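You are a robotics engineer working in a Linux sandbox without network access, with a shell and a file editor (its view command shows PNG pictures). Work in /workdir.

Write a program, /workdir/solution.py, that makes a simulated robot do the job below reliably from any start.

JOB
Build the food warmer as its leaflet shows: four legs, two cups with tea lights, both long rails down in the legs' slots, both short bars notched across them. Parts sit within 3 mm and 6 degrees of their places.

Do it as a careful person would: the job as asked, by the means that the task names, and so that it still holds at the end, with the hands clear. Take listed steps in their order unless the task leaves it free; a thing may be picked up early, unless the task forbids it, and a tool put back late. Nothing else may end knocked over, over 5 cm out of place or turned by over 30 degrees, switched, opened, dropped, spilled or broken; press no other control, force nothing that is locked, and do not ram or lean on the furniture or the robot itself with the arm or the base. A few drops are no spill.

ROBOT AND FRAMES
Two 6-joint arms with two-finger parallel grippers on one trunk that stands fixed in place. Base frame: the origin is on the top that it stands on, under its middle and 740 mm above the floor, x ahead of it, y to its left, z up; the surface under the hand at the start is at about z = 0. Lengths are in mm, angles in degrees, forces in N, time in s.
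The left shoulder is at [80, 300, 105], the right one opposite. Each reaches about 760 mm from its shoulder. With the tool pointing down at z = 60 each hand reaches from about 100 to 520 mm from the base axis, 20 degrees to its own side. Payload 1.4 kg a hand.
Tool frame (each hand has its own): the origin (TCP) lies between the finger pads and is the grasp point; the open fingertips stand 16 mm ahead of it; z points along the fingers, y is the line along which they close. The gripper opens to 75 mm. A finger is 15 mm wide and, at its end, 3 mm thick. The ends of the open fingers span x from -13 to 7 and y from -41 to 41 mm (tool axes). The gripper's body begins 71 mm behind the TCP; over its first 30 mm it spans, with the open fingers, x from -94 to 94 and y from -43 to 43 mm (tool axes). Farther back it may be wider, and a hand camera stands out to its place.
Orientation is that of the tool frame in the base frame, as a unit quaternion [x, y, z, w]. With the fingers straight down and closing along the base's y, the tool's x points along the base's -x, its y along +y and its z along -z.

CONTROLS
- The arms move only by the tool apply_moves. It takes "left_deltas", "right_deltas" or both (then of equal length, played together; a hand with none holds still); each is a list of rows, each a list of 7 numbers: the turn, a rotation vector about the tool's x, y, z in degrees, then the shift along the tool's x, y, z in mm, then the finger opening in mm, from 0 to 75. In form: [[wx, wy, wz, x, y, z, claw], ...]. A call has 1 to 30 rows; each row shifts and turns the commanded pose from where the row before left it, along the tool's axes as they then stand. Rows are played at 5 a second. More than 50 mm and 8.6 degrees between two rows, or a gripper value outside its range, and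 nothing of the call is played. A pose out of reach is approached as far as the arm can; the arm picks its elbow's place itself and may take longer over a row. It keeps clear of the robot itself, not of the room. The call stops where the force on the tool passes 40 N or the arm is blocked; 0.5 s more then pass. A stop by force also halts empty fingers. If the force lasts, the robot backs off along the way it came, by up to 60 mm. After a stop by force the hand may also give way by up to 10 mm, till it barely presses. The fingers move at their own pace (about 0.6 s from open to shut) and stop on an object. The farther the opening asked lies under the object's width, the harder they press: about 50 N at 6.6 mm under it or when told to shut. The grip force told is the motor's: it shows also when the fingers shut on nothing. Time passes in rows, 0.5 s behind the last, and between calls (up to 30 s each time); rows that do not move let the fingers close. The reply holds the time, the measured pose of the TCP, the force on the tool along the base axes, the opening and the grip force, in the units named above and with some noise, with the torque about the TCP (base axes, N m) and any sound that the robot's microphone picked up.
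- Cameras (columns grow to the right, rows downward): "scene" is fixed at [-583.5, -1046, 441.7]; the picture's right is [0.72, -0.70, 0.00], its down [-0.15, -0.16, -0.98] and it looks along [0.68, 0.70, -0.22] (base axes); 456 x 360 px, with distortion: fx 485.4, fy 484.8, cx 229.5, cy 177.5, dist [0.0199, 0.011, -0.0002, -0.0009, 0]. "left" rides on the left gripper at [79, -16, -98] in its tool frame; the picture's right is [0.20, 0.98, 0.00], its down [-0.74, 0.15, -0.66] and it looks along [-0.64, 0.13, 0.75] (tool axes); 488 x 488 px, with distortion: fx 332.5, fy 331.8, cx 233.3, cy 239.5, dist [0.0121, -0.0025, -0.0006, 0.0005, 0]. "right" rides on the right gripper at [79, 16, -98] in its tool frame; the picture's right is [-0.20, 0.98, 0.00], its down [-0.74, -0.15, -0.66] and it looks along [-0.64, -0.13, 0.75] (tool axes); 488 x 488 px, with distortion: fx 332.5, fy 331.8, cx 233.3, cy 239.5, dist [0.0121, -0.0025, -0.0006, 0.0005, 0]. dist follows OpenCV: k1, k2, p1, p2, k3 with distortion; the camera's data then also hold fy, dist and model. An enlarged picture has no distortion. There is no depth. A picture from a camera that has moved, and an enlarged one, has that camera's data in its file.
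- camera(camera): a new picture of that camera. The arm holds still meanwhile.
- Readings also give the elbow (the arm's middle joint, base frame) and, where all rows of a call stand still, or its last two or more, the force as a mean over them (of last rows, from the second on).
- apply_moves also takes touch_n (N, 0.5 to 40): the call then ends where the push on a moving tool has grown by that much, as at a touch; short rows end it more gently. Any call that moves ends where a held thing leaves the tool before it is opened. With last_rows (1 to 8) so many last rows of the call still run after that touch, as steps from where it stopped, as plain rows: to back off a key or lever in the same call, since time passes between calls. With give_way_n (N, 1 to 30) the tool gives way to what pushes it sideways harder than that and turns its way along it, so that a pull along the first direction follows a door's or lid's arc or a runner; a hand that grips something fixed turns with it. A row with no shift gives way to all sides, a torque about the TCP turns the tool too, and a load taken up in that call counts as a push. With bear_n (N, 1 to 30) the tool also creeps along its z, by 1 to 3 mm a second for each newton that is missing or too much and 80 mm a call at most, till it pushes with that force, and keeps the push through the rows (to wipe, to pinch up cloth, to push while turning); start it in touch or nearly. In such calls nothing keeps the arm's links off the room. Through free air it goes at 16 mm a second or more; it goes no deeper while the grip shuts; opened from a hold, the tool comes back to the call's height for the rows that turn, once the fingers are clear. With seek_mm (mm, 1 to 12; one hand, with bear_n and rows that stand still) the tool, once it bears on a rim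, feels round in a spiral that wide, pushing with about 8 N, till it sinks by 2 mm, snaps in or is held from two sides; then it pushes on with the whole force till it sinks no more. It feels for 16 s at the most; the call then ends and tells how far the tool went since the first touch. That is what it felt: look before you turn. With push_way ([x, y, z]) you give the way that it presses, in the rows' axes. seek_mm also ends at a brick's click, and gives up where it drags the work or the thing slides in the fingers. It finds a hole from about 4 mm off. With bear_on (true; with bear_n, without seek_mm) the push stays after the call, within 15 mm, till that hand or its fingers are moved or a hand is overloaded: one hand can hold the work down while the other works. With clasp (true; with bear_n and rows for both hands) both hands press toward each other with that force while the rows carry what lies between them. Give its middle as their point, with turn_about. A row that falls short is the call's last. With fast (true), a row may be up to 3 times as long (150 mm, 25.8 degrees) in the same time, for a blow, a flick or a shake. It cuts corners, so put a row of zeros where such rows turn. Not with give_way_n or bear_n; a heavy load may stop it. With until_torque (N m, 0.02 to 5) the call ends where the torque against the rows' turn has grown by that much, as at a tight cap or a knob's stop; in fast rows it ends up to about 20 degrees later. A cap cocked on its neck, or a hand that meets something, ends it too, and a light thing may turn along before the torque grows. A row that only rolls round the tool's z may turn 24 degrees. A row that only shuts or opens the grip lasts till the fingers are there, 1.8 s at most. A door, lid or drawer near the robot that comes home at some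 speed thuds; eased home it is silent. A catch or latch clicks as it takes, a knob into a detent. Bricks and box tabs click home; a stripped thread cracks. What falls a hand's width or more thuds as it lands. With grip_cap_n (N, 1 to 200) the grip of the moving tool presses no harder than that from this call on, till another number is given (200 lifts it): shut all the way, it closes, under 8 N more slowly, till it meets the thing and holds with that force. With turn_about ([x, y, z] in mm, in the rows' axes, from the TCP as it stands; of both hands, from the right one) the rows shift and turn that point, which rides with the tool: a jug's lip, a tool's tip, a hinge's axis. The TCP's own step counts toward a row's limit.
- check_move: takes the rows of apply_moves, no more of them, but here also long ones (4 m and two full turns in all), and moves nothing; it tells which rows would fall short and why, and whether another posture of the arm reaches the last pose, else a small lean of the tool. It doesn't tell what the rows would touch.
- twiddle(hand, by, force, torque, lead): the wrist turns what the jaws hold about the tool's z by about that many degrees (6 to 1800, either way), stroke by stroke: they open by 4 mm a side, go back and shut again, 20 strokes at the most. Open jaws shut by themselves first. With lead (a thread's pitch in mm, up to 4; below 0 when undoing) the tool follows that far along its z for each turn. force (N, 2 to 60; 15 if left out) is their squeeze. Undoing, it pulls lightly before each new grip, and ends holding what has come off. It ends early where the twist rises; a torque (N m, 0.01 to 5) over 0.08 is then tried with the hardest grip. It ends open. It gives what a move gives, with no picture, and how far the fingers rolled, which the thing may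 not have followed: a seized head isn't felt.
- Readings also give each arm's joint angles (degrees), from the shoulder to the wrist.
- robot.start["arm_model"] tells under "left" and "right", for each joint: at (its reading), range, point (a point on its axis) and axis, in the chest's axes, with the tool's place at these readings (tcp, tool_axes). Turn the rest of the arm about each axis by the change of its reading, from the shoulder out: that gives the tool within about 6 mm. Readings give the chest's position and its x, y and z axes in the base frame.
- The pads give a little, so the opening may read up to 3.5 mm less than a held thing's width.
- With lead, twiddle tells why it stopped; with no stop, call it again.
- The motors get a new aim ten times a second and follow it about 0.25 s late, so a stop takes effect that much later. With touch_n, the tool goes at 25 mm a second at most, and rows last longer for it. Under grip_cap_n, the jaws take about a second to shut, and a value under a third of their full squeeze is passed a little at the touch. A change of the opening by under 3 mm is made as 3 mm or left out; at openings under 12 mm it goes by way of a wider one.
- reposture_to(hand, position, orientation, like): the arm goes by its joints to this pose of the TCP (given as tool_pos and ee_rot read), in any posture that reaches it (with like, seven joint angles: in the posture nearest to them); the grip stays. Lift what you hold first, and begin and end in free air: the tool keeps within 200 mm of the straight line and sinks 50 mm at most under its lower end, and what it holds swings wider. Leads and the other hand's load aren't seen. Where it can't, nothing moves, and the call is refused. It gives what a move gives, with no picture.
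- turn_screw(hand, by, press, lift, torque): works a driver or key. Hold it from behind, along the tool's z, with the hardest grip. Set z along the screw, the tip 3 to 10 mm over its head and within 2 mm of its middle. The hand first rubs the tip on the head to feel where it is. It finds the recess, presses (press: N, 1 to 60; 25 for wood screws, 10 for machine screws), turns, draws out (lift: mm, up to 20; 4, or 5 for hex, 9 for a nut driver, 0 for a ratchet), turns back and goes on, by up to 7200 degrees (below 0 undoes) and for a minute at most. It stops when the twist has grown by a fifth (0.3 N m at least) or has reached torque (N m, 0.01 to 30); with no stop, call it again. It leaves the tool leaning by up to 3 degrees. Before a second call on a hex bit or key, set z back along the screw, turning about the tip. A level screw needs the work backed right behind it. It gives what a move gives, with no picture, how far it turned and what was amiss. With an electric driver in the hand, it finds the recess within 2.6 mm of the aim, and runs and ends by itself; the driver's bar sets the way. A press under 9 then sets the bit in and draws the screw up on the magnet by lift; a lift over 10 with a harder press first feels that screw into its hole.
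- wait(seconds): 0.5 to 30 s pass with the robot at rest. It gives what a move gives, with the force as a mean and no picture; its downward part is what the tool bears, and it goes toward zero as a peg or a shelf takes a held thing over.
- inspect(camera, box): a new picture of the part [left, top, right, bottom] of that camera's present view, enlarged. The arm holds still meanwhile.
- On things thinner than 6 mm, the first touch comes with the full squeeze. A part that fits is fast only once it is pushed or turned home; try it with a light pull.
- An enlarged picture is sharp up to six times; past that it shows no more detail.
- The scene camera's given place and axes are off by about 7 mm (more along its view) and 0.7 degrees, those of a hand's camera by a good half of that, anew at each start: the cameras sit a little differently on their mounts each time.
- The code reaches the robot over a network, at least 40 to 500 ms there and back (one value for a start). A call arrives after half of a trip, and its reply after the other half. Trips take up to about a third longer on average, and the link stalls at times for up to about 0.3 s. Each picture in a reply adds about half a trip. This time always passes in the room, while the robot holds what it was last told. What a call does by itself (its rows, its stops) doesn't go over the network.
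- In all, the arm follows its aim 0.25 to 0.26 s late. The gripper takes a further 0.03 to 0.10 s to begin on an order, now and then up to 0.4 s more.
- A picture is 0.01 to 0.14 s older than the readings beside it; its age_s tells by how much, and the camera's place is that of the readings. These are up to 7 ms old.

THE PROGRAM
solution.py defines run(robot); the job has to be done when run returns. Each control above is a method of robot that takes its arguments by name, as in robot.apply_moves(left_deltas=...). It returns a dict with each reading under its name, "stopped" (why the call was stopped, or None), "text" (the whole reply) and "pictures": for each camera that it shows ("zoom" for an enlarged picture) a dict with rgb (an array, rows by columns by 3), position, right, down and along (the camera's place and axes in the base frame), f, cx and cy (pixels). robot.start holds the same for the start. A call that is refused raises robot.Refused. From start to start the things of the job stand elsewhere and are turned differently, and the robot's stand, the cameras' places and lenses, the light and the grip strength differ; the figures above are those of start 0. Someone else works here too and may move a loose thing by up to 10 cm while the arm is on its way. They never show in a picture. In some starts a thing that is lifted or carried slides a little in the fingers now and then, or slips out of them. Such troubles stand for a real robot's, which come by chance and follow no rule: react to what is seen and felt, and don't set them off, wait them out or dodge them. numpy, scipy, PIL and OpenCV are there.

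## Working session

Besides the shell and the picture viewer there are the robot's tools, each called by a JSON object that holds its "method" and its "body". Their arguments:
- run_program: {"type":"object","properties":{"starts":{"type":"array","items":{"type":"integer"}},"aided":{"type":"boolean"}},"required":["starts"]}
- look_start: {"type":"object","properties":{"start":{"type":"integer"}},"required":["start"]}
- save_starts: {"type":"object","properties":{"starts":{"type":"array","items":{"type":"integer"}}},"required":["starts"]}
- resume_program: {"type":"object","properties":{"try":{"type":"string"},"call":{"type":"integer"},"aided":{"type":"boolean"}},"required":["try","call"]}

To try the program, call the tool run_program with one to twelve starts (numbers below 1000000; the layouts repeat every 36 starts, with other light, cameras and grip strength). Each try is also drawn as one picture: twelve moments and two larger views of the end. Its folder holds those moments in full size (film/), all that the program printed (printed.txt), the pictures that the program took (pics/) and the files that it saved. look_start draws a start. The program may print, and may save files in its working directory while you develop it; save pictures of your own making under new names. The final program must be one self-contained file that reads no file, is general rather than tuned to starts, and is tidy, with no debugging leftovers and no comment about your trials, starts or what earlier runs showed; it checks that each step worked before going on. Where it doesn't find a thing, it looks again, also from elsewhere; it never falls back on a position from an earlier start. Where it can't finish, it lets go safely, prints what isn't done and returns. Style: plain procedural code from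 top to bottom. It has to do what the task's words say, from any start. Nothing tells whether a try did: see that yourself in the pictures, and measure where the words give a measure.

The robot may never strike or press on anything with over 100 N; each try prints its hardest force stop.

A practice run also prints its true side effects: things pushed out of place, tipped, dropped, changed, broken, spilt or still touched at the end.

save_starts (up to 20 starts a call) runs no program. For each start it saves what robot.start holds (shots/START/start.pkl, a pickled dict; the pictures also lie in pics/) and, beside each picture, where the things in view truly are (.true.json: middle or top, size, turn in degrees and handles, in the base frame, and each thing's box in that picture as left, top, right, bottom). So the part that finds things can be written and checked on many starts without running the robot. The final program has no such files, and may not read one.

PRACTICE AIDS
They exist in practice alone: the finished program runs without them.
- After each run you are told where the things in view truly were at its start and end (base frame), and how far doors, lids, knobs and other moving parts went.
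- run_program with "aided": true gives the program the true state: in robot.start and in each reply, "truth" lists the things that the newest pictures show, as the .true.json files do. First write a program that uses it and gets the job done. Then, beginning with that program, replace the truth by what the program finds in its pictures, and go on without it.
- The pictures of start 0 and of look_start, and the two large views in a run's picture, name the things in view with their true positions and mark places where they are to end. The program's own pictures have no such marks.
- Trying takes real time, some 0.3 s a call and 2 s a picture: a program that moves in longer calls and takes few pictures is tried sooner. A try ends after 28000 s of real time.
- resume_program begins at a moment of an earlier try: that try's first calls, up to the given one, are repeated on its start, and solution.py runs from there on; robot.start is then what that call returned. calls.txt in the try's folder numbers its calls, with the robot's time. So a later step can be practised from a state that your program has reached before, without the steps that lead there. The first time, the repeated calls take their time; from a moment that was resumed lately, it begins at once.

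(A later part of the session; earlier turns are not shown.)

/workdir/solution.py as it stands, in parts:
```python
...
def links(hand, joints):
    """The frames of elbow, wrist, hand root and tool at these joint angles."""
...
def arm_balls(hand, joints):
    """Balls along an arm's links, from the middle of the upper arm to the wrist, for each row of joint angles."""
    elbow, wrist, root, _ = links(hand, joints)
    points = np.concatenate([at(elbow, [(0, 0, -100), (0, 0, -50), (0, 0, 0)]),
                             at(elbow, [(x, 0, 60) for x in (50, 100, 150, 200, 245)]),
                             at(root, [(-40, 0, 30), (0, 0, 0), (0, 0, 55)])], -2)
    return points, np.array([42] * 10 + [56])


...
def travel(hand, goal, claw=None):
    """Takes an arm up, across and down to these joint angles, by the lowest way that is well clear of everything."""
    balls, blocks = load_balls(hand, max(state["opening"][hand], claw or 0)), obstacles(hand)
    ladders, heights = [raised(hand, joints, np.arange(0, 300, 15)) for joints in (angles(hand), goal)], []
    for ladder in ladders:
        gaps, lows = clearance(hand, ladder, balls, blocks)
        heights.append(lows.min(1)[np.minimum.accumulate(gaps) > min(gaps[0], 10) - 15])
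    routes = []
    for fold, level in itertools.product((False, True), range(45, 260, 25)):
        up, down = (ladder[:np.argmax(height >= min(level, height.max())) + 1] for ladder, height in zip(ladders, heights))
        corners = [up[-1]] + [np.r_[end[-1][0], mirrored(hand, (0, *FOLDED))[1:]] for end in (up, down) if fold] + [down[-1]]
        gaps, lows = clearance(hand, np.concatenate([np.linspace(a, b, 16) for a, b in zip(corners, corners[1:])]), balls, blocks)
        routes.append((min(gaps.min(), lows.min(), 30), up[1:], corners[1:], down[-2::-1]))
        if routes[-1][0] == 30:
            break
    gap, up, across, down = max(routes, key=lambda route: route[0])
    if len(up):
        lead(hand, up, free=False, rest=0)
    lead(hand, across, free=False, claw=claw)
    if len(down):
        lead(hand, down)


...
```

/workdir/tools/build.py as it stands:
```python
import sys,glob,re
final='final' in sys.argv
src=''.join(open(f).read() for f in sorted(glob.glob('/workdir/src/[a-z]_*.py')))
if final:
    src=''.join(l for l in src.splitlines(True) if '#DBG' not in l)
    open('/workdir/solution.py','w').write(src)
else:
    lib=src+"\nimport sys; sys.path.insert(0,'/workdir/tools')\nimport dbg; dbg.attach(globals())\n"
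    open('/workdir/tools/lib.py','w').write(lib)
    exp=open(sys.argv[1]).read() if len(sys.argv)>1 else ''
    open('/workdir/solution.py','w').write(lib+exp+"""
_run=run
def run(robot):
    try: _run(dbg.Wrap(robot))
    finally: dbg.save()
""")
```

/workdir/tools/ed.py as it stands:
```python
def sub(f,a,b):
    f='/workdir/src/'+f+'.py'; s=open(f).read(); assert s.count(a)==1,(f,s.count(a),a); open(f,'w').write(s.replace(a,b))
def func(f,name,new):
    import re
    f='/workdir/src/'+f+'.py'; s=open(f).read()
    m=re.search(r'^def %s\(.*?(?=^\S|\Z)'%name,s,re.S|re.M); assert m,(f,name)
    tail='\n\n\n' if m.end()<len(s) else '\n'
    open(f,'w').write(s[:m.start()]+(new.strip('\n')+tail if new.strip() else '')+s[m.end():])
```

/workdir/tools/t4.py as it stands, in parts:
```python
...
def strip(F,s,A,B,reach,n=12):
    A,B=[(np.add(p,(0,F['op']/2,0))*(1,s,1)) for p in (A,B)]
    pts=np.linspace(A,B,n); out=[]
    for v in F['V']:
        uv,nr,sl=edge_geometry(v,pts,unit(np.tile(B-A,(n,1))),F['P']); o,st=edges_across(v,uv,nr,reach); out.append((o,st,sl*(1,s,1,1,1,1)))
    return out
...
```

```bash
cd /workdir && cat > /tmp/e5.py <<'E'
import sys; sys.path.insert(0,'/workdir/tools')
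from ed import *
sub('e_room','elbow, wrist, root, _ = links(hand, joints)','elbow, _, root, _ = links(hand, joints)')
sub('h_move','''    gap, up, across, down = max(routes, key=lambda route: route[0])
    dbg.say("travel", hand, "gap", gap,''','''    _, up, across, down = max(routes, key=lambda route: route[0])
    dbg.say("travel", hand, "gap", max(route[0] for route in routes),''')
E
python /tmp/e5.py; python tools/build.py final; python tools/tidy.py | head -2; grep -H "travel" runs/03[89]_*/dbg.txt runs/040_*/dbg.txt | awk '{for(i=1;i<=NF;i++) if($i=="gap" && $(i+1)<15) print}' | cut -c6-150; rm -rf src_041; cp -r src src_041; cp solution.py /tmp/final_041.py
```

```text
unused top ['run'] dups []
longest [(138, 816), (138, 999), (139, 850), (140, 281), (140, 1496)] over 130: 17
039_start122/dbg.txt:[553 2104s] travel right gap 3.29 3 1 0 [-60. -12. -18.  76.  36. 108.]
039_start123/dbg.txt:[798 3096s] travel right gap 3.06 2 3 0 [-60. -12. -18.  76.  36. 108.]
040_start136/dbg.txt:[570 2146s] travel right gap 13.57 0 1 8 [ 61.65 -38.64  56.28 -18.34  10.53 -31.36]
```

{"method": "run_program", "body": {"starts": [200,201,202,203,204,205,206,207,208,209,210,211]}}

```text
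start 200: the program ran to its end; ended at 1144 s after 510 calls; force stops 0; side effects: none; picture: runs/041_start200/film.png
truly, at the start (base frame, mm): cast iron warmer base middle [390.0, 267.0, 18.0], turned -6.0 degrees; slotted brass leg middle [293.0, 472.0, 52.0], turned -94.0 degrees; slotted brass leg middle [357.0, 468.0, 52.0], turned -4.0 degrees; slotted brass leg middle [289.0, 408.0, 52.0], turned -4.0 degrees; slotted brass leg middle [353.0, 404.0, 52.0], turned -94.0 degrees; long steel rail middle [181.0, 79.0, 12.0], turned -173.0 degrees; short copper bar middle [308.0, -40.0, 20.0], turned -95.0 degrees; red candle cup middle [65.0, 446.0, 10.0], turned -55.0 degrees; tea light middle [198.0, 199.0, 12.0], turned -165.0 degrees; long steel rail middle [499.0, 142.0, 12.0], turned -6.0 degrees; short copper bar middle [348.0, -43.0, 20.0], turned -95.0 degrees; red candle cup middle [280.0, 561.0, 10.0], turned -34.0 degrees; tea light middle [172.0, 454.0, 12.0], turned 85.0 degrees; white nozzle middle [311.0, -286.0, 28.0], turned -90.0 degrees; square post middle [435.0, -345.0, 104.0], turned -90.0 degrees; nozzle cradle middle [321.0, -285.0, 14.0], turned -90.0 degrees
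truly, at the end (base frame, mm): cast iron warmer base middle [390.0, 267.0, 18.0], turned -6.0 degrees; slotted brass leg middle [474.0, 202.0, 57.0], turned 175.0 degrees; slotted brass leg middle [485.0, 314.0, 57.0], turned -6.0 degrees; slotted brass leg middle [306.0, 332.0, 57.0], turned -6.0 degrees; slotted brass leg middle [295.0, 220.0, 57.0], turned 175.0 degrees; long steel rail middle [384.0, 211.0, 94.0], turned 174.0 degrees; short copper bar middle [431.0, 263.0, 94.0], turned 84.0 degrees; red candle cup middle [350.0, 272.0, 23.0], turned 149.0 degrees; tea light middle [351.0, 272.0, 30.0], turned 174.0 degrees; long steel rail middle [395.0, 323.0, 94.0], turned -5.0 degrees; short copper bar middle [348.0, 271.0, 94.0], turned 84.0 degrees; red candle cup middle [431.0, 263.0, 23.0], turned -70.0 degrees; tea light middle [431.0, 264.0, 30.0], turned -11.0 degrees; square post middle [435.0, -445.0, 104.0], turned -90.0 degrees; square post middle [435.0, -345.0, 104.0], turned -90.0 degrees; round plunger rod middle [435.0, -395.0, 72.0], turned -90.0 degrees
The food warmer is built.

start 201: the program ran to its end; ended at 1258 s after 552 calls; force stops 0; side effects: none; picture: runs/041_start201/film.png
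truly, at the start (base frame, mm): cast iron warmer base middle [286.0, 132.0, 18.0], turned -159.0 degrees; slotted brass leg middle [491.0, 231.0, 52.0], turned -62.0 degrees; slotted brass leg middle [548.0, 260.0, 52.0], turned 28.0 degrees; slotted brass leg middle [520.0, 174.0, 52.0], turned 28.0 degrees; slotted brass leg middle [577.0, 204.0, 52.0], turned -62.0 degrees; long steel rail middle [452.0, -39.0, 12.0], turned 89.0 degrees; short copper bar middle [169.0, -73.0, 12.0], turned -129.0 degrees; red candle cup middle [415.0, 417.0, 10.0], turned -110.0 degrees; tea light middle [373.0, 346.0, 12.0], turned 158.0 degrees; long steel rail middle [414.0, -216.0, 17.0], turned -84.0 degrees; short copper bar middle [325.0, -133.0, 20.0], turned -83.0 degrees; red candle cup middle [169.0, 437.0, 10.0], turned -21.0 degrees; tea light middle [224.0, 300.0, 12.0], turned 167.0 degrees; white nozzle middle [311.0, -386.0, 28.0], turned -90.0 degrees; square post middle [435.0, -445.0, 104.0], turned -90.0 degrees; nozzle cradle middle [321.0, -385.0, 14.0], turned -90.0 degrees
truly, at the end (base frame, mm): cast iron warmer base middle [286.0, 132.0, 18.0], turned -159.0 degrees; slotted brass leg middle [390.0, 112.0, 57.0], turned 21.0 degrees; slotted brass leg middle [223.0, 47.0, 57.0], turned 21.0 degrees; slotted brass leg middle [350.0, 217.0, 57.0], turned 21.0 degrees; slotted brass leg middle [182.0, 151.0, 57.0], turned 21.0 degrees; long steel rail middle [266.0, 184.0, 94.0], turned -159.0 degrees; short copper bar middle [248.0, 117.0, 94.0], turned -69.0 degrees; red candle cup middle [323.0, 146.0, 23.0], turned -134.0 degrees; tea light middle [324.0, 146.0, 30.0], turned 75.0 degrees; long steel rail middle [307.0, 79.0, 94.0], turned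 21.0 degrees; short copper bar middle [326.0, 147.0, 94.0], turned -69.0 degrees; red candle cup middle [249.0, 117.0, 23.0], turned -59.0 degrees; tea light middle [249.0, 116.0, 30.0], turned 69.0 degrees; square post middle [435.0, -445.0, 104.0], turned -90.0 degrees; square post middle [435.0, -545.0, 104.0], turned -90.0 degrees; round plunger rod middle [435.0, -495.0, 72.0], turned -90.0 degrees
The food warmer is built.

start 202: the program ran to its end; ended at 1216 s after 536 calls; force stops 0; side effects: none; picture: runs/041_start202/film.png
truly, at the start (base frame, mm): cast iron warmer base middle [349.0, 382.0, 18.0], turned 172.0 degrees; slotted brass leg middle [246.0, 644.0, 52.0], turned -76.0 degrees; slotted brass leg middle [308.0, 659.0, 52.0], turned 14.0 degrees; slotted brass leg middle [262.0, 582.0, 52.0], turned 14.0 degrees; slotted brass leg middle [324.0, 597.0, 52.0], turned -76.0 degrees; long steel rail middle [341.0, 147.0, 20.0], turned -110.0 degrees; short copper bar middle [75.0, 122.0, 12.0], turned 138.0 degrees; red candle cup middle [172.0, 313.0, 10.0], turned 23.0 degrees; tea light middle [83.0, 561.0, 12.0], turned -152.0 degrees; long steel rail middle [379.0, 133.0, 20.0], turned -110.0 degrees; short copper bar middle [304.0, 160.0, 20.0], turned -110.0 degrees; red candle cup middle [97.0, 705.0, 10.0], turned -101.0 degrees; tea light middle [110.0, 444.0, 12.0], turned 7.0 degrees; square post middle [385.0, -295.0, 104.0], turned -90.0 degrees; round plunger rod middle [385.0, -245.0, 72.0], turned -90.0 degrees; square post middle [385.0, -195.0, 104.0], turned -90.0 degrees
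truly, at the end (base frame, mm): cast iron warmer base middle [349.0, 382.0, 18.0], turned 172.0 degrees; slotted brass leg middle [431.0, 314.0, 57.0], turned -7.0 degrees; slotted brass leg middle [268.0, 450.0, 57.0], turned -8.0 degrees; slotted brass leg middle [253.0, 340.0, 57.0], turned -8.0 degrees; slotted brass leg middle [447.0, 426.0, 57.0], turned -8.0 degrees; long steel rail middle [358.0, 438.0, 94.0], turned -8.0 degrees; short copper bar middle [391.0, 377.0, 94.0], turned -98.0 degrees; red candle cup middle [309.0, 388.0, 23.0], turned -30.0 degrees; tea light middle [389.0, 377.0, 30.0], turned 86.0 degrees; long steel rail middle [341.0, 327.0, 94.0], turned -8.0 degrees; short copper bar middle [308.0, 388.0, 94.0], turned 81.0 degrees; red candle cup middle [388.0, 378.0, 23.0], turned -168.0 degrees; tea light middle [308.0, 388.0, 30.0], turned -106.0 degrees; square post middle [385.0, -295.0, 104.0], turned -90.0 degrees; stuffer base middle [312.0, -470.0, 37.0], turned -90.0 degrees; stuffer leaflet middle [546.0, -510.0, 133.0], turned -90.0 degrees
a light is no longer where it was
The food warmer is built.

start 203: the program ran to its end; ended at 1254 s after 616 calls; force stops 0; side effects: none; picture: runs/041_start203/film.png
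truly, at the start (base frame, mm): cast iron warmer base middle [358.0, 37.0, 18.0], turned -2.0 degrees; slotted brass leg middle [356.0, 256.0, 52.0], turned -61.0 degrees; slotted brass leg middle [411.0, 287.0, 52.0], turned 29.0 degrees; slotted brass leg middle [387.0, 200.0, 52.0], turned 29.0 degrees; slotted brass leg middle [443.0, 231.0, 52.0], turned -61.0 degrees; long steel rail middle [154.0, -203.0, 12.0], turned 105.0 degrees; short copper bar middle [449.0, -317.0, 12.0], turned -97.0 degrees; red candle cup middle [554.0, 145.0, 10.0], turned -161.0 degrees; tea light middle [262.0, 238.0, 12.0], turned 172.0 degrees; long steel rail middle [402.0, -235.0, 20.0], turned -90.0 degrees; short copper bar middle [322.0, -235.0, 20.0], turned -90.0 degrees; red candle cup middle [136.0, 186.0, 10.0], turned 175.0 degrees; tea light middle [194.0, 120.0, 12.0], turned 28.0 degrees; leg rack middle [399.0, 244.0, 14.0], turned -61.0 degrees; bar rack middle [342.0, -235.0, 9.0], turned -90.0 degrees; warmer leaflet middle [583.0, -315.0, 133.0], turned -90.0 degrees
truly, at the end (base frame, mm): cast iron warmer base middle [358.0, 37.0, 18.0], turned -2.0 degrees; slotted brass leg middle [266.0, -16.0, 57.0], turned -2.0 degrees; slotted brass leg middle [446.0, -23.0, 57.0], turned -2.0 degrees; slotted brass leg middle [271.0, 96.0, 57.0], turned -2.0 degrees; slotted brass leg middle [451.0, 89.0, 57.0], turned 178.0 degrees; long steel rail middle [356.0, -20.0, 94.0], turned 178.0 degrees; short copper bar middle [400.0, 34.0, 94.0], turned 87.0 degrees; red candle cup middle [397.0, 34.0, 23.0], turned -178.0 degrees; tea light middle [317.0, 39.0, 30.0], turned 95.0 degrees; long steel rail middle [361.0, 92.0, 94.0], turned 178.0 degrees; short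 copper bar middle [316.0, 38.0, 94.0], turned -93.0 degrees; red candle cup middle [318.0, 39.0, 23.0], turned 127.0 degrees; tea light middle [398.0, 34.0, 30.0], turned -35.0 degrees; square post middle [435.0, -545.0, 104.0], turned -90.0 degrees; square post middle [435.0, -645.0, 104.0], turned -90.0 degrees; round plunger rod middle [435.0, -595.0, 72.0], turned -90.0 degrees
The food warmer is built.

start 204: the program ran to its end; ended at 1137 s after 570 calls; force stops 0; side effects: none; picture: runs/041_start204/film.png
truly, at the start (base frame, mm): cast iron warmer base middle [463.0, 161.0, 18.0], turned -179.0 degrees; slotted brass leg middle [408.0, 375.0, 52.0], turned -85.0 degrees; slotted brass leg middle [472.0, 381.0, 52.0], turned 5.0 degrees; slotted brass leg middle [414.0, 311.0, 52.0], turned 5.0 degrees; slotted brass leg middle [478.0, 317.0, 52.0], turned -85.0 degrees; long steel rail middle [347.0, -111.0, 20.0], turned -106.0 degrees; short copper bar middle [222.0, 49.0, 12.0], turned 9.0 degrees; red candle cup middle [168.0, 328.0, 10.0], turned 61.0 degrees; tea light middle [276.0, 430.0, 12.0], turned -95.0 degrees; long steel rail middle [442.0, -83.0, 12.0], turned 82.0 degrees; short copper bar middle [164.0, -43.0, 12.0], turned 133.0 degrees; red candle cup middle [253.0, 157.0, 10.0], turned 37.0 degrees; tea light middle [168.0, 443.0, 12.0], turned 139.0 degrees; leg rack middle [443.0, 346.0, 14.0], turned -85.0 degrees; white nozzle middle [311.0, -386.0, 28.0], turned -90.0 degrees; square post middle [435.0, -445.0, 104.0], turned -90.0 degrees
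truly, at the end (base frame, mm): cast iron warmer base middle [463.0, 161.0, 18.0], turned -179.0 degrees; slotted brass leg middle [374.0, 103.0, 57.0], turned -179.0 degrees; slotted brass leg middle [553.0, 218.0, 57.0], turned 1.0 degrees; slotted brass leg middle [554.0, 106.0, 57.0], turned 1.0 degrees; slotted brass leg middle [373.0, 216.0, 57.0], turned -179.0 degrees; long steel rail middle [463.0, 216.0, 94.0], turned 1.0 degrees; short copper bar middle [506.0, 161.0, 94.0], turned 91.0 degrees; red candle cup middle [424.0, 161.0, 23.0], turned -117.0 degrees; tea light middle [503.0, 162.0, 30.0], turned -139.0 degrees; long steel rail middle [465.0, 104.0, 94.0], turned -179.0 degrees; short copper bar middle [422.0, 160.0, 94.0], turned 91.0 degrees; red candle cup middle [503.0, 162.0, 23.0], turned 54.0 degrees; tea light middle [424.0, 161.0, 30.0], turned 19.0 degrees; square post middle [435.0, -445.0, 104.0], turned -90.0 degrees; square post middle [435.0, -545.0, 104.0], turned -90.0 degrees; round plunger rod middle [435.0, -495.0, 72.0], turned -90.0 degrees
The food warmer is built.

start 205: the program ran to its end; ended at 1339 s after 595 calls; force stops 0; side effects: none; picture: runs/041_start205/film.png
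truly, at the start (base frame, mm): cast iron warmer base middle [342.0, 30.0, 18.0], turned -90.0 degrees; slotted brass leg middle [324.0, 283.0, 52.0], turned -85.0 degrees; slotted brass leg middle [387.0, 289.0, 52.0], turned 5.0 degrees; slotted brass leg middle [330.0, 219.0, 52.0], turned 5.0 degrees; slotted brass leg middle [393.0, 225.0, 52.0], turned -85.0 degrees; long steel rail middle [169.0, -160.0, 12.0], turned 86.0 degrees; short copper bar middle [454.0, -268.0, 12.0], turned 99.0 degrees; red candle cup middle [188.0, 339.0, 10.0], turned -132.0 degrees; tea light middle [144.0, 152.0, 12.0], turned 39.0 degrees; long steel rail middle [401.0, -243.0, 20.0], turned -91.0 degrees; short copper bar middle [321.0, -241.0, 20.0], turned -91.0 degrees; red candle cup middle [515.0, 276.0, 10.0], turned 43.0 degrees; tea light middle [478.0, 88.0, 12.0], turned 74.0 degrees; leg rack middle [359.0, 254.0, 14.0], turned -85.0 degrees; bar rack middle [341.0, -242.0, 9.0], turned -91.0 degrees; warmer leaflet middle [583.0, -315.0, 133.0], turned -90.0 degrees
truly, at the end (base frame, mm): cast iron warmer base middle [342.0, 30.0, 18.0], turned -90.0 degrees; slotted brass leg middle [286.0, -60.0, 57.0], turned -90.0 degrees; slotted brass leg middle [398.0, 120.0, 57.0], turned -90.0 degrees; slotted brass leg middle [286.0, 120.0, 57.0], turned -90.0 degrees; slotted brass leg middle [398.0, -60.0, 57.0], turned -90.0 degrees; long steel rail middle [287.0, 31.0, 94.0], turned -90.0 degrees; short copper bar middle [342.0, -11.0, 94.0], turned 180.0 degrees; red candle cup middle [342.0, 71.0, 23.0], turned 64.0 degrees; tea light middle [342.0, 70.0, 30.0], turned 24.0 degrees; long steel rail middle [398.0, 30.0, 94.0], turned -90.0 degrees; short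 copper bar middle [342.0, 73.0, 94.0], turned 180.0 degrees; red candle cup middle [343.0, -10.0, 23.0], turned 58.0 degrees; tea light middle [344.0, -10.0, 30.0], turned 104.0 degrees; square post middle [435.0, -545.0, 104.0], turned -90.0 degrees; square post middle [435.0, -645.0, 104.0], turned -90.0 degrees; round plunger rod middle [435.0, -595.0, 72.0], turned -90.0 degrees
the left arm did not get through: stopped in row 6 (left hand): the held thing left the tool; the commanded pose is now the measured one
The food warmer is built.

start 206: the program ran to its end; ended at 1511 s after 758 calls; force stops 0; side effects: none; picture: runs/041_start206/film.png
truly, at the start (base frame, mm): cast iron warmer base middle [519.0, 130.0, 18.0], turned 9.0 degrees; slotted brass leg middle [378.0, 390.0, 52.0], turned -72.0 degrees; slotted brass leg middle [439.0, 409.0, 52.0], turned 18.0 degrees; slotted brass leg middle [398.0, 329.0, 52.0], turned 17.0 degrees; slotted brass leg middle [458.0, 349.0, 52.0], turned -72.0 degrees; long steel rail middle [354.0, 120.0, 12.0], turned 102.0 degrees; short copper bar middle [141.0, -209.0, 12.0], turned -91.0 degrees; red candle cup middle [283.0, 352.0, 10.0], turned -20.0 degrees; tea light middle [245.0, 159.0, 12.0], turned 93.0 degrees; long steel rail middle [460.0, -153.0, 12.0], turned -92.0 degrees; short copper bar middle [188.0, 32.0, 12.0], turned -13.0 degrees; red candle cup middle [168.0, 382.0, 10.0], turned -145.0 degrees; tea light middle [205.0, 240.0, 12.0], turned 172.0 degrees; leg rack middle [418.0, 369.0, 14.0], turned -72.0 degrees; white nozzle middle [311.0, -386.0, 28.0], turned -90.0 degrees; square post middle [435.0, -445.0, 104.0], turned -90.0 degrees
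truly, at the end (base frame, mm): cast iron warmer base middle [519.0, 130.0, 18.0], turned 9.0 degrees; slotted brass leg middle [422.0, 170.0, 57.0], turned -171.0 degrees; slotted brass leg middle [599.0, 200.0, 57.0], turned 9.0 degrees; slotted brass leg middle [617.0, 90.0, 57.0], turned 9.0 degrees; slotted brass leg middle [440.0, 60.0, 57.0], turned 10.0 degrees; long steel rail middle [529.0, 75.0, 94.0], turned -170.0 degrees; short copper bar middle [478.0, 123.0, 94.0], turned -80.0 degrees; red candle cup middle [558.0, 137.0, 23.0], turned -56.0 degrees; tea light middle [559.0, 136.0, 30.0], turned 118.0 degrees; long steel rail middle [510.0, 185.0, 94.0], turned 9.0 degrees; short copper bar middle [561.0, 137.0, 94.0], turned 100.0 degrees; red candle cup middle [479.0, 124.0, 23.0], turned 116.0 degrees; tea light middle [480.0, 123.0, 30.0], turned 136.0 degrees; square post middle [435.0, -445.0, 104.0], turned -90.0 degrees; square post middle [435.0, -545.0, 104.0], turned -90.0 degrees; round plunger rod middle [435.0, -495.0, 72.0], turned -90.0 degrees
a leg does not go in
The food warmer is built.

start 207: the program ran to its end; ended at 1860 s after 914 calls; force stops 0; side effects: none; picture: runs/041_start207/film.png
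truly, at the start (base frame, mm): cast iron warmer base middle [400.0, 52.0, 18.0], turned 0.0 degrees; slotted brass leg middle [451.0, 290.0, 52.0], turned -116.0 degrees; slotted brass leg middle [509.0, 262.0, 52.0], turned -26.0 degrees; slotted brass leg middle [423.0, 232.0, 52.0], turned -26.0 degrees; slotted brass leg middle [481.0, 204.0, 52.0], turned -116.0 degrees; long steel rail middle [362.0, -235.0, 20.0], turned -90.0 degrees; short copper bar middle [282.0, -235.0, 20.0], turned -90.0 degrees; red candle cup middle [306.0, 346.0, 10.0], turned -48.0 degrees; tea light middle [201.0, 333.0, 12.0], turned -106.0 degrees; long steel rail middle [140.0, -141.0, 12.0], turned -99.0 degrees; short copper bar middle [462.0, -260.0, 12.0], turned 88.0 degrees; red candle cup middle [331.0, 250.0, 10.0], turned 3.0 degrees; tea light middle [187.0, 155.0, 12.0], turned 104.0 degrees; leg rack middle [466.0, 247.0, 14.0], turned -116.0 degrees; bar rack middle [342.0, -235.0, 9.0], turned -90.0 degrees; warmer leaflet middle [583.0, -315.0, 133.0], turned -90.0 degrees
truly, at the end (base frame, mm): cast iron warmer base middle [400.0, 52.0, 18.0], turned 0.0 degrees; slotted brass leg middle [310.0, 108.0, 57.0], turned -180.0 degrees; slotted brass leg middle [310.0, -4.0, 57.0], turned 0.0 degrees; slotted brass leg middle [490.0, -3.0, 57.0], turned 0.0 degrees; slotted brass leg middle [490.0, 109.0, 57.0], turned -180.0 degrees; long steel rail middle [400.0, 109.0, 94.0], turned -180.0 degrees; short copper bar middle [358.0, 52.0, 94.0], turned -90.0 degrees; red candle cup middle [440.0, 53.0, 23.0], turned -93.0 degrees; tea light middle [360.0, 53.0, 30.0], turned 149.0 degrees; long steel rail middle [401.0, -3.0, 94.0], turned 0.0 degrees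; short copper bar middle [443.0, 52.0, 94.0], turned -90.0 degrees; red candle cup middle [359.0, 53.0, 23.0], turned 2.0 degrees; tea light middle [440.0, 52.0, 30.0], turned 104.0 degrees; square post middle [435.0, -545.0, 104.0], turned -90.0 degrees; square post middle [435.0, -645.0, 104.0], turned -90.0 degrees; round plunger rod middle [435.0, -595.0, 72.0], turned -90.0 degrees
The food warmer is built.

start 208: the program ran to its end; ended at 1293 s after 698 calls; force stops 0; side effects: none; picture: runs/041_start208/film.png
truly, at the start (base frame, mm): cast iron warmer base middle [368.0, 42.0, 18.0], turned -91.0 degrees; slotted brass leg middle [448.0, 293.0, 52.0], turned -93.0 degrees; slotted brass leg middle [512.0, 289.0, 52.0], turned -3.0 degrees; slotted brass leg middle [445.0, 229.0, 52.0], turned -3.0 degrees; slotted brass leg middle [508.0, 225.0, 52.0], turned -93.0 degrees; long steel rail middle [357.0, -256.0, 20.0], turned -86.0 degrees; short copper bar middle [277.0, -261.0, 20.0], turned -86.0 degrees; tea light middle [119.0, 24.0, 12.0], turned 150.0 degrees; long steel rail middle [416.0, -275.0, 20.0], turned -104.0 degrees; short copper bar middle [131.0, -272.0, 12.0], turned 92.0 degrees; red candle cup middle [521.0, 89.0, 10.0], turned 62.0 degrees; tea light middle [207.0, -91.0, 12.0], turned -7.0 degrees; leg rack middle [478.0, 259.0, 14.0], turned -93.0 degrees; bar rack middle [337.0, -257.0, 9.0], turned -86.0 degrees; warmer leaflet middle [583.0, -315.0, 133.0], turned -90.0 degrees; white nozzle middle [311.0, -486.0, 28.0], turned -90.0 degrees
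truly, at the end (base frame, mm): cast iron warmer base middle [368.0, 42.0, 18.0], turned -91.0 degrees; slotted brass leg middle [310.0, -47.0, 57.0], turned -91.0 degrees; slotted brass leg middle [314.0, 133.0, 57.0], turned -91.0 degrees; slotted brass leg middle [426.0, 131.0, 57.0], turned -91.0 degrees; slotted brass leg middle [422.0, -49.0, 57.0], turned -91.0 degrees; long steel rail middle [424.0, 41.0, 94.0], turned -91.0 degrees; short copper bar middle [369.0, 84.0, 94.0], turned 179.0 degrees; red candle cup middle [367.0, 1.0, 23.0], turned -63.0 degrees; tea light middle [368.0, 1.0, 30.0], turned 29.0 degrees; long steel rail middle [312.0, 43.0, 94.0], turned -91.0 degrees; short copper bar middle [368.0, 0.0, 94.0], turned -2.0 degrees; red candle cup middle [368.0, 83.0, 23.0], turned 62.0 degrees; tea light middle [369.0, 83.0, 30.0], turned 66.0 degrees; square post middle [435.0, -545.0, 104.0], turned -90.0 degrees; square post middle [435.0, -645.0, 104.0], turned -90.0 degrees; round plunger rod middle [435.0, -595.0, 72.0], turned -90.0 degrees
truly, parts that move: third window handle turns from 0 (shut) to 90 (open) degrees: 0 at the start, 0 to 0 on the way, 0 at the end
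the right arm did not get through: it fell short
the right arm did not get through: it fell short
the right arm did not get through: it fell short
the right arm did not get through: it fell short
the right arm did not get through: it fell short
the right arm did not get through: it fell short
the right arm did not get through: it fell short
the right arm did not get through: it fell short
The food warmer is built.

start 209: the program ran to its end; ended at 1353 s after 592 calls; force stops 0; side effects: none; picture: runs/041_start209/film.png
truly, at the start (base frame, mm): cast iron warmer base middle [391.0, 34.0, 18.0], turned -96.0 degrees; slotted brass leg middle [326.0, 312.0, 52.0], turned -88.0 degrees; slotted brass leg middle [390.0, 314.0, 52.0], turned 2.0 degrees; slotted brass leg middle [328.0, 248.0, 52.0], turned 2.0 degrees; slotted brass leg middle [392.0, 250.0, 52.0], turned -88.0 degrees; long steel rail middle [194.0, -191.0, 12.0], turned -86.0 degrees; short copper bar middle [277.0, -228.0, 20.0], turned -109.0 degrees; red candle cup middle [563.0, 135.0, 10.0], turned -107.0 degrees; tea light middle [216.0, 368.0, 12.0], turned -165.0 degrees; long steel rail middle [445.0, -277.0, 12.0], turned 103.0 degrees; short copper bar middle [314.0, -240.0, 20.0], turned -109.0 degrees; red candle cup middle [203.0, 7.0, 10.0], turned -55.0 degrees; tea light middle [194.0, 112.0, 12.0], turned -43.0 degrees; leg rack middle [359.0, 281.0, 14.0], turned -88.0 degrees; bar rack middle [333.0, -247.0, 9.0], turned -109.0 degrees; warmer leaflet middle [584.0, -351.0, 133.0], turned -90.0 degrees
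truly, at the end (base frame, mm): cast iron warmer base middle [391.0, 34.0, 18.0], turned -96.0 degrees; slotted brass leg middle [326.0, -48.0, 57.0], turned -96.0 degrees; slotted brass leg middle [457.0, 118.0, 57.0], turned -96.0 degrees; slotted brass leg middle [346.0, 130.0, 57.0], turned -96.0 degrees; slotted brass leg middle [437.0, -61.0, 57.0], turned -97.0 degrees; long steel rail middle [336.0, 41.0, 94.0], turned -96.0 degrees; short copper bar middle [386.0, -7.0, 94.0], turned 173.0 degrees; red candle cup middle [396.0, 75.0, 23.0], turned -143.0 degrees; tea light middle [397.0, 74.0, 30.0], turned 104.0 degrees; long steel rail middle [447.0, 29.0, 94.0], turned -96.0 degrees; short copper bar middle [397.0, 76.0, 94.0], turned 174.0 degrees; red candle cup middle [386.0, -5.0, 23.0], turned -46.0 degrees; tea light middle [386.0, -5.0, 30.0], turned -125.0 degrees; square post middle [435.0, -545.0, 104.0], turned -90.0 degrees; square post middle [435.0, -645.0, 104.0], turned -90.0 degrees; round plunger rod middle [435.0, -595.0, 72.0], turned -90.0 degrees
The food warmer is built.

start 210: the program ran to its end; ended at 1134 s after 535 calls; force stops 0; side effects: none; picture: runs/041_start210/film.png
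truly, at the start (base frame, mm): cast iron warmer base middle [367.0, 277.0, 18.0], turned -6.0 degrees; slotted brass leg middle [366.0, 476.0, 52.0], turned -89.0 degrees; slotted brass leg middle [430.0, 477.0, 52.0], turned 1.0 degrees; slotted brass leg middle [367.0, 412.0, 52.0], turned 1.0 degrees; slotted brass leg middle [431.0, 413.0, 52.0], turned -89.0 degrees; long steel rail middle [390.0, -4.0, 20.0], turned -109.0 degrees; short copper bar middle [165.0, 3.0, 12.0], turned -22.0 degrees; red candle cup middle [279.0, 501.0, 10.0], turned -42.0 degrees; tea light middle [80.0, 467.0, 12.0], turned 20.0 degrees; long steel rail middle [427.0, -17.0, 20.0], turned -109.0 degrees; short copper bar middle [352.0, 10.0, 20.0], turned -109.0 degrees; tea light middle [204.0, 517.0, 12.0], turned 73.0 degrees; white nozzle middle [311.0, -286.0, 28.0], turned -90.0 degrees; square post middle [435.0, -345.0, 104.0], turned -90.0 degrees; nozzle cradle middle [321.0, -285.0, 14.0], turned -90.0 degrees; leg rack middle [398.0, 444.0, 14.0], turned -89.0 degrees
truly, at the end (base frame, mm): cast iron warmer base middle [367.0, 277.0, 18.0], turned -6.0 degrees; slotted brass leg middle [284.0, 342.0, 57.0], turned 175.0 degrees; slotted brass leg middle [451.0, 212.0, 57.0], turned -6.0 degrees; slotted brass leg middle [463.0, 323.0, 57.0], turned -6.0 degrees; slotted brass leg middle [272.0, 230.0, 57.0], turned 174.0 degrees; long steel rail middle [374.0, 332.0, 94.0], turned -6.0 degrees; short copper bar middle [410.0, 273.0, 94.0], turned -97.0 degrees; red candle cup middle [407.0, 273.0, 23.0], turned -138.0 degrees; tea light middle [328.0, 281.0, 30.0], turned -31.0 degrees; long steel rail middle [361.0, 221.0, 94.0], turned -6.0 degrees;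 short copper bar middle [326.0, 280.0, 94.0], turned 83.0 degrees; red candle cup middle [328.0, 281.0, 23.0], turned -28.0 degrees; tea light middle [408.0, 273.0, 30.0], turned 7.0 degrees; square post middle [435.0, -445.0, 104.0], turned -90.0 degrees; square post middle [435.0, -345.0, 104.0], turned -90.0 degrees; round plunger rod middle [435.0, -395.0, 72.0], turned -90.0 degrees
The food warmer is built.

start 211: the program ran to its end; ended at 1198 s after 595 calls; force stops 0; side effects: none; picture: runs/041_start211/film.png
truly, at the start (base frame, mm): cast iron warmer base middle [295.0, 169.0, 18.0], turned -6.0 degrees; slotted brass leg middle [417.0, 361.0, 52.0], turned -56.0 degrees; slotted brass leg middle [470.0, 397.0, 52.0], turned 34.0 degrees; slotted brass leg middle [452.0, 308.0, 52.0], turned 34.0 degrees; slotted brass leg middle [506.0, 344.0, 52.0], turned -56.0 degrees; long steel rail middle [327.0, -65.0, 20.0], turned -93.0 degrees; short copper bar middle [111.0, 45.0, 12.0], turned 75.0 degrees; red candle cup middle [-10.0, 456.0, 10.0], turned -127.0 degrees; tea light middle [276.0, 349.0, 12.0], turned -115.0 degrees; long steel rail middle [382.0, -186.0, 12.0], turned -109.0 degrees; short copper bar middle [180.0, -60.0, 12.0], turned 93.0 degrees; red candle cup middle [460.0, 226.0, 10.0], turned 179.0 degrees; tea light middle [242.0, 408.0, 12.0], turned 90.0 degrees; square post middle [385.0, -395.0, 104.0], turned -90.0 degrees; round plunger rod middle [385.0, -445.0, 72.0], turned -90.0 degrees; white nozzle middle [261.0, -336.0, 28.0], turned -90.0 degrees
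truly, at the end (base frame, mm): cast iron warmer base middle [295.0, 169.0, 18.0], turned -6.0 degrees; slotted brass leg middle [390.0, 216.0, 57.0], turned 175.0 degrees; slotted brass leg middle [379.0, 104.0, 57.0], turned -6.0 degrees; slotted brass leg middle [211.0, 233.0, 57.0], turned -6.0 degrees; slotted brass leg middle [200.0, 122.0, 57.0], turned -6.0 degrees; long steel rail middle [289.0, 112.0, 94.0], turned -6.0 degrees; short copper bar middle [253.0, 172.0, 94.0], turned 84.0 degrees; red candle cup middle [254.0, 173.0, 23.0], turned 63.0 degrees; tea light middle [334.0, 164.0, 30.0], turned -107.0 degrees; long steel rail middle [301.0, 224.0, 94.0], turned -6.0 degrees; short copper bar middle [337.0, 164.0, 94.0], turned 84.0 degrees; red candle cup middle [334.0, 164.0, 23.0], turned -159.0 degrees; tea light middle [254.0, 173.0, 30.0], turned 24.0 degrees; square post middle [385.0, -495.0, 104.0], turned -90.0 degrees; square post middle [385.0, -395.0, 104.0], turned -90.0 degrees; round plunger rod middle [385.0, -445.0, 72.0], turned -90.0 degrees
truly, parts that move: third window handle turns from 0 (shut) to 90 (open) degrees: 0 at the start, 0 to 0 on the way, 0 at the end
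The food warmer is built.
```

```bash
cd /workdir; ls runs/041_start208; cat runs/041_start208/printed.txt | head -3; grep -n -i "reach\|short" runs/041_start208/calls.txt | cut -c1-200 | head -20; sed -n 1,3p runs/041_start208/calls.txt | cut -c1-250
```

```text
calls.txt
film
film.png
pics
printed.txt
solution.py
the right arm did not get through: it fell short
the right arm did not get through: it fell short
the right arm did not get through: it fell short
1 1.8 s apply_moves
2 6.5 s apply_moves
3 7.3 s reposture_to
```

View /workdir/runs/041_start208/film.png

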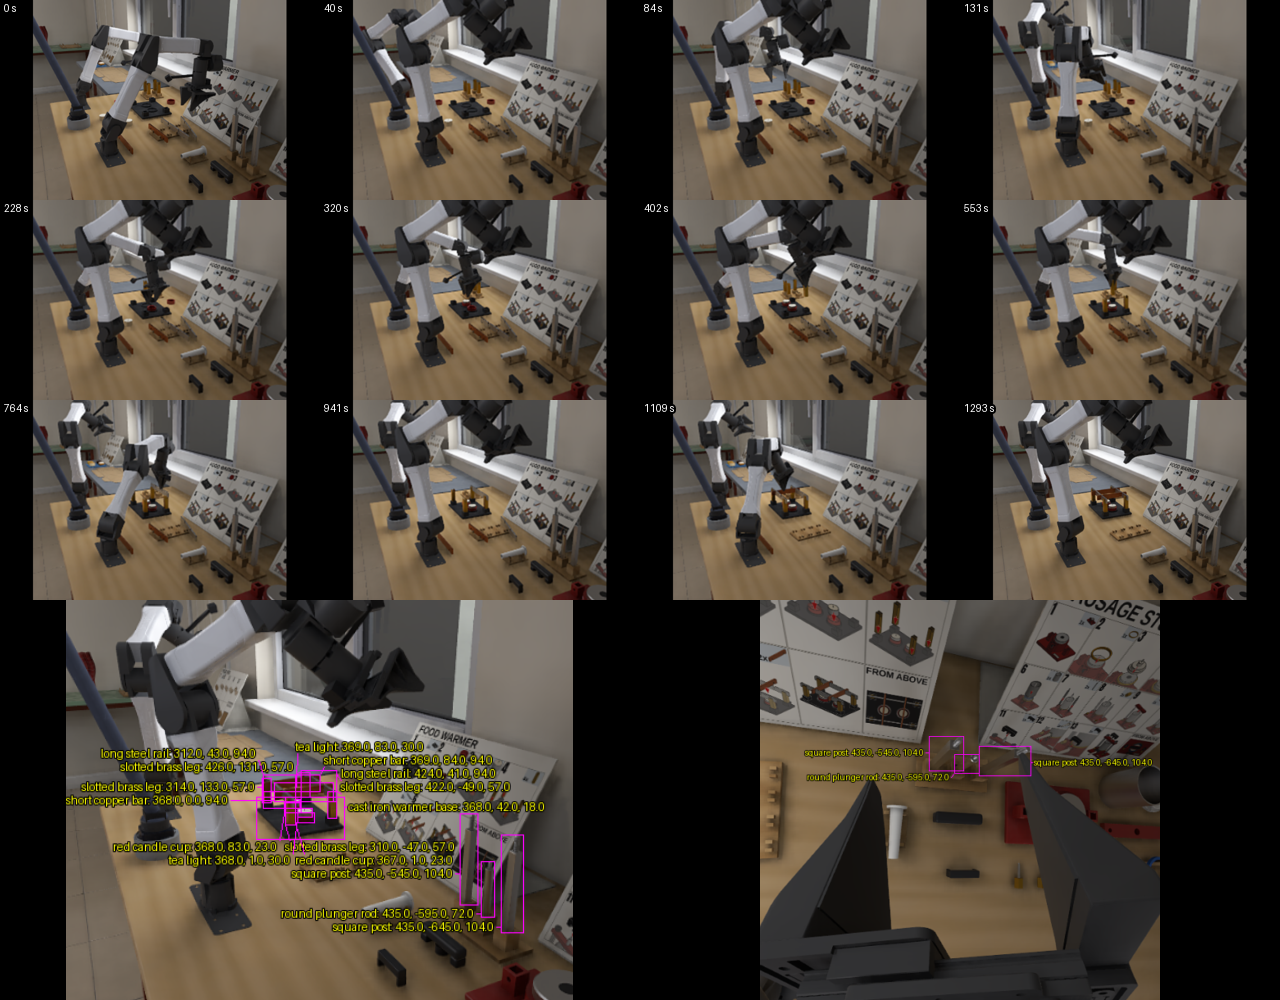

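```bash
cd /workdir && cat > tools/endchk.py <<'E'
"""lines: start | base x y yaw | legs (x y z yaw)*4 | rails*2 | bars*2 | cups (x y z)*2 | lights*2"""
import sys,numpy as np
for line in sys.stdin:
    if not line.strip(): continue
    n,b,*G=[np.array(p.split(),float) for p in line.split('|')]
    legs,rails,bars=[g.reshape(-1,4) for g in G[:3]]; cups,lights=[g.reshape(-1,3) for g in G[3:]]
    def local(P,a): c,s=np.cos(np.radians(a)),np.sin(np.radians(a)); return (P[:,:2]-b[:2])@np.array([[c,-s],[s,c]])
    a=min(b[2]+np.linspace(-.5,.5,21),key=lambda a:((np.abs(local(legs,a))-(90,56))**2).sum())
    out=[]
    for name,P,nom,z,yaw in(('leg',legs,(90,56),57,0),('rail',rails,(0,56),94,0),('bar',bars,(42,0),94,90),('cup',cups,(40,0),23,None),('light',lights,(40,0),30,None)):
        L=local(P,a); e=np.hypot(np.linalg.norm(np.abs(L)-nom,axis=1),P[:,2]-z)
        distinct=len({tuple(np.sign(l)*(np.array(nom)>0)) for l in L})==len(P)
        out.append('%s %.1f%s%s'%(name,e.max(),'' if yaw is None else '/%.0f°'%np.abs((P[:,3]-a-yaw+90)%180-90).max(),'' if distinct else ' SAME'))
    print(int(n[0]),*out,sep='  ')
E
python tools/endchk.py <<'E'
200|390 267 -6|474 202 57 175 485 314 57 -6 306 332 57 -6 295 220 57 175|384 211 94 174 395 323 94 -5|431 263 94 84 348 271 94 84|350 272 23 431 263 23|351 272 30 431 264 30
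201|286 132 -159|390 112 57 21 223 47 57 21 350 217 57 21 182 151 57 21|266 184 94 -159 307 79 94 21|248 117 94 -69 326 147 94 -69|323 146 23 249 117 23|324 146 30 249 116 30
202|349 382 172|431 314 57 -7 268 450 57 -8 253 340 57 -8 447 426 57 -8|358 438 94 -8 341 327 94 -8|391 377 94 -98 308 388 94 81|309 388 23 388 378 23|389 377 30 308 388 30
203|358 37 -2|266 -16 57 -2 446 -23 57 -2 271 96 57 -2 451 89 57 178|356 -20 94 178 361 92 94 178|400 34 94 87 316 38 94 -93|397 34 23 318 39 23|317 39 30 398 34 30
204|463 161 -179|374 103 57 -179 553 218 57 1 554 106 57 1 373 216 57 -179|463 216 94 1 465 104 94 -179|506 161 94 91 422 160 94 91|424 161 23 503 162 23|503 162 30 424 161 30
205|342 30 -90|286 -60 57 -90 398 120 57 -90 286 120 57 -90 398 -60 57 -90|287 31 94 -90 398 30 94 -90|342 -11 94 180 342 73 94 180|342 71 23 343 -10 23|342 70 30 344 -10 30
206|519 130 9|422 170 57 -171 599 200 57 9 617 90 57 9 440 60 57 10|529 75 94 -170 510 185 94 9|478 123 94 -80 561 137 94 100|558 137 23 479 124 23|559 136 30 480 123 30
207|400 52 0|310 108 57 -180 310 -4 57 0 490 -3 57 0 490 109 57 -180|400 109 94 -180 401 -3 94 0|358 52 94 -90 443 52 94 -90|440 53 23 359 53 23|360 53 30 440 52 30
208|368 42 -91|310 -47 57 -91 314 133 57 -91 426 131 57 -91 422 -49 57 -91|424 41 94 -91 312 43 94 -91|369 84 94 179 368 0 94 -2|367 1 23 368 83 23|368 1 30 369 83 30
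209|391 34 -96|326 -48 57 -96 457 118 57 -96 346 130 57 -96 437 -61 57 -97|336 41 94 -96 447 29 94 -96|386 -7 94 173 397 76 94 174|396 75 23 386 -5 23|397 74 30 386 -5 30
210|367 277 -6|284 342 57 175 451 212 57 -6 463 323 57 -6 272 230 57 174|374 332 94 -6 361 221 94 -6|410 273 94 -97 326 280 94 83|407 273 23 328 281 23|328 281 30 408 273 30
211|295 169 -6|390 216 57 175 379 104 57 -6 211 233 57 -6 200 122 57 -6|289 112 94 -6 301 224 94 -6|253 172 94 84 337 164 94 84|254 173 23 334 164 23|334 164 30 254 173 30
E
python tools/build.py exp/plain.py; cat exp/plain.py
```

```text
200  leg 0.3/1°  rail 0.6/1°  bar 0.8/0°  cup 1.2  light 1.5
201  leg 0.6/0°  rail 1.1/0°  bar 1.2/0°  cup 0.6  light 1.5
202  leg 1.5/1°  rail 1.4/0°  bar 0.9/1°  cup 1.7  light 1.5
203  leg 0.9/0°  rail 1.2/0°  bar 1.3/1°  cup 1.7  light 1.4
204  leg 1.0/0°  rail 1.7/0°  bar 1.1/0°  cup 1.1  light 1.1
205  leg 0.0/0°  rail 1.4/0°  bar 1.0/0°  cup 1.0  light 2.0
206  leg 1.1/0°  rail 0.8/0°  bar 0.6/0°  cup 0.8  light 0.8
207  leg 0.7/0°  rail 1.3/0°  bar 1.0/0°  cup 1.5  light 1.2
208  leg 0.2/0°  rail 0.2/0°  bar 0.9/1°  cup 1.3  light 1.3
209  leg 1.4/1°  rail 1.3/0°  bar 1.3/1°  cup 1.4  light 1.6
210  leg 0.8/1°  rail 1.4/0°  bar 1.6/1°  cup 0.8  light 1.2
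211  leg 0.5/1°  rail 1.4/0°  bar 1.1/0°  cup 1.4  light 1.4

PATIENCE = 20
```

{"method": "run_program", "body": {"starts": [208,207], "aided": true}}

```text
start 208: the program ran to its end; ended at 1062 s after 593 calls; force stops 0; side effects: none; picture: runs/042_start208/film.png
truly, at the start (base frame, mm): cast iron warmer base middle [368.0, 42.0, 18.0], turned -91.0 degrees; slotted brass leg middle [448.0, 293.0, 52.0], turned -93.0 degrees; slotted brass leg middle [512.0, 289.0, 52.0], turned -3.0 degrees; slotted brass leg middle [445.0, 229.0, 52.0], turned -3.0 degrees; slotted brass leg middle [508.0, 225.0, 52.0], turned -93.0 degrees; long steel rail middle [357.0, -256.0, 20.0], turned -86.0 degrees; short copper bar middle [277.0, -261.0, 20.0], turned -86.0 degrees; tea light middle [119.0, 24.0, 12.0], turned 150.0 degrees; long steel rail middle [416.0, -275.0, 20.0], turned -104.0 degrees; short copper bar middle [131.0, -272.0, 12.0], turned 92.0 degrees; red candle cup middle [521.0, 89.0, 10.0], turned 62.0 degrees; tea light middle [207.0, -91.0, 12.0], turned -7.0 degrees; leg rack middle [478.0, 259.0, 14.0], turned -93.0 degrees; bar rack middle [337.0, -257.0, 9.0], turned -86.0 degrees; warmer leaflet middle [583.0, -315.0, 133.0], turned -90.0 degrees; white nozzle middle [311.0, -486.0, 28.0], turned -90.0 degrees
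truly, at the end (base frame, mm): cast iron warmer base middle [368.0, 42.0, 18.0], turned -91.0 degrees; slotted brass leg middle [309.0, -47.0, 57.0], turned -91.0 degrees; slotted brass leg middle [314.0, 133.0, 57.0], turned -91.0 degrees; slotted brass leg middle [426.0, 131.0, 57.0], turned -91.0 degrees; slotted brass leg middle [422.0, -49.0, 57.0], turned -91.0 degrees; long steel rail middle [424.0, 40.0, 94.0], turned -91.0 degrees; short copper bar middle [369.0, 84.0, 94.0], turned 178.0 degrees; red candle cup middle [367.0, 2.0, 23.0], turned -60.0 degrees; tea light middle [368.0, 1.0, 30.0], turned 44.0 degrees; long steel rail middle [312.0, 44.0, 94.0], turned -91.0 degrees; short copper bar middle [366.0, 0.0, 94.0], turned -2.0 degrees; red candle cup middle [369.0, 82.0, 23.0], turned 61.0 degrees; tea light middle [370.0, 83.0, 30.0], turned 66.0 degrees; square post middle [435.0, -545.0, 104.0], turned -90.0 degrees; square post middle [435.0, -645.0, 104.0], turned -90.0 degrees; round plunger rod middle [435.0, -595.0, 72.0], turned -90.0 degrees
truly, parts that move: third window handle turns from 0 (shut) to 90 (open) degrees: 0 at the start, 0 to 0 on the way, 0 at the end
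The food warmer is built.

start 207: the program ran to its end; ended at 1329 s after 663 calls; force stops 0; side effects: none; picture: runs/042_start207/film.png
truly, at the start (base frame, mm): cast iron warmer base middle [400.0, 52.0, 18.0], turned 0.0 degrees; slotted brass leg middle [451.0, 290.0, 52.0], turned -116.0 degrees; slotted brass leg middle [509.0, 262.0, 52.0], turned -26.0 degrees; slotted brass leg middle [423.0, 232.0, 52.0], turned -26.0 degrees; slotted brass leg middle [481.0, 204.0, 52.0], turned -116.0 degrees; long steel rail middle [362.0, -235.0, 20.0], turned -90.0 degrees; short copper bar middle [282.0, -235.0, 20.0], turned -90.0 degrees; red candle cup middle [306.0, 346.0, 10.0], turned -48.0 degrees; tea light middle [201.0, 333.0, 12.0], turned -106.0 degrees; long steel rail middle [140.0, -141.0, 12.0], turned -99.0 degrees; short copper bar middle [462.0, -260.0, 12.0], turned 88.0 degrees; red candle cup middle [331.0, 250.0, 10.0], turned 3.0 degrees; tea light middle [187.0, 155.0, 12.0], turned 104.0 degrees; leg rack middle [466.0, 247.0, 14.0], turned -116.0 degrees; bar rack middle [342.0, -235.0, 9.0], turned -90.0 degrees; warmer leaflet middle [583.0, -315.0, 133.0], turned -90.0 degrees
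truly, at the end (base frame, mm): cast iron warmer base middle [400.0, 52.0, 18.0], turned 0.0 degrees; slotted brass leg middle [490.0, 108.0, 57.0], turned -179.0 degrees; slotted brass leg middle [310.0, -4.0, 57.0], turned 0.0 degrees; slotted brass leg middle [490.0, -4.0, 57.0], turned 0.0 degrees; slotted brass leg middle [310.0, 108.0, 57.0], turned -179.0 degrees; long steel rail middle [400.0, 108.0, 94.0], turned -180.0 degrees; short copper bar middle [358.0, 52.0, 94.0], turned -90.0 degrees; red candle cup middle [441.0, 52.0, 23.0], turned -93.0 degrees; tea light middle [361.0, 53.0, 30.0], turned 148.0 degrees; long steel rail middle [400.0, -4.0, 94.0], turned 0.0 degrees; short copper bar middle [442.0, 51.0, 94.0], turned -90.0 degrees; red candle cup middle [361.0, 53.0, 23.0], turned -123.0 degrees; tea light middle [442.0, 52.0, 30.0], turned 105.0 degrees; square post middle [435.0, -545.0, 104.0], turned -90.0 degrees; square post middle [435.0, -645.0, 104.0], turned -90.0 degrees; round plunger rod middle [435.0, -595.0, 72.0], turned -90.0 degrees
a cup is no longer where it was
The food warmer is built.
```

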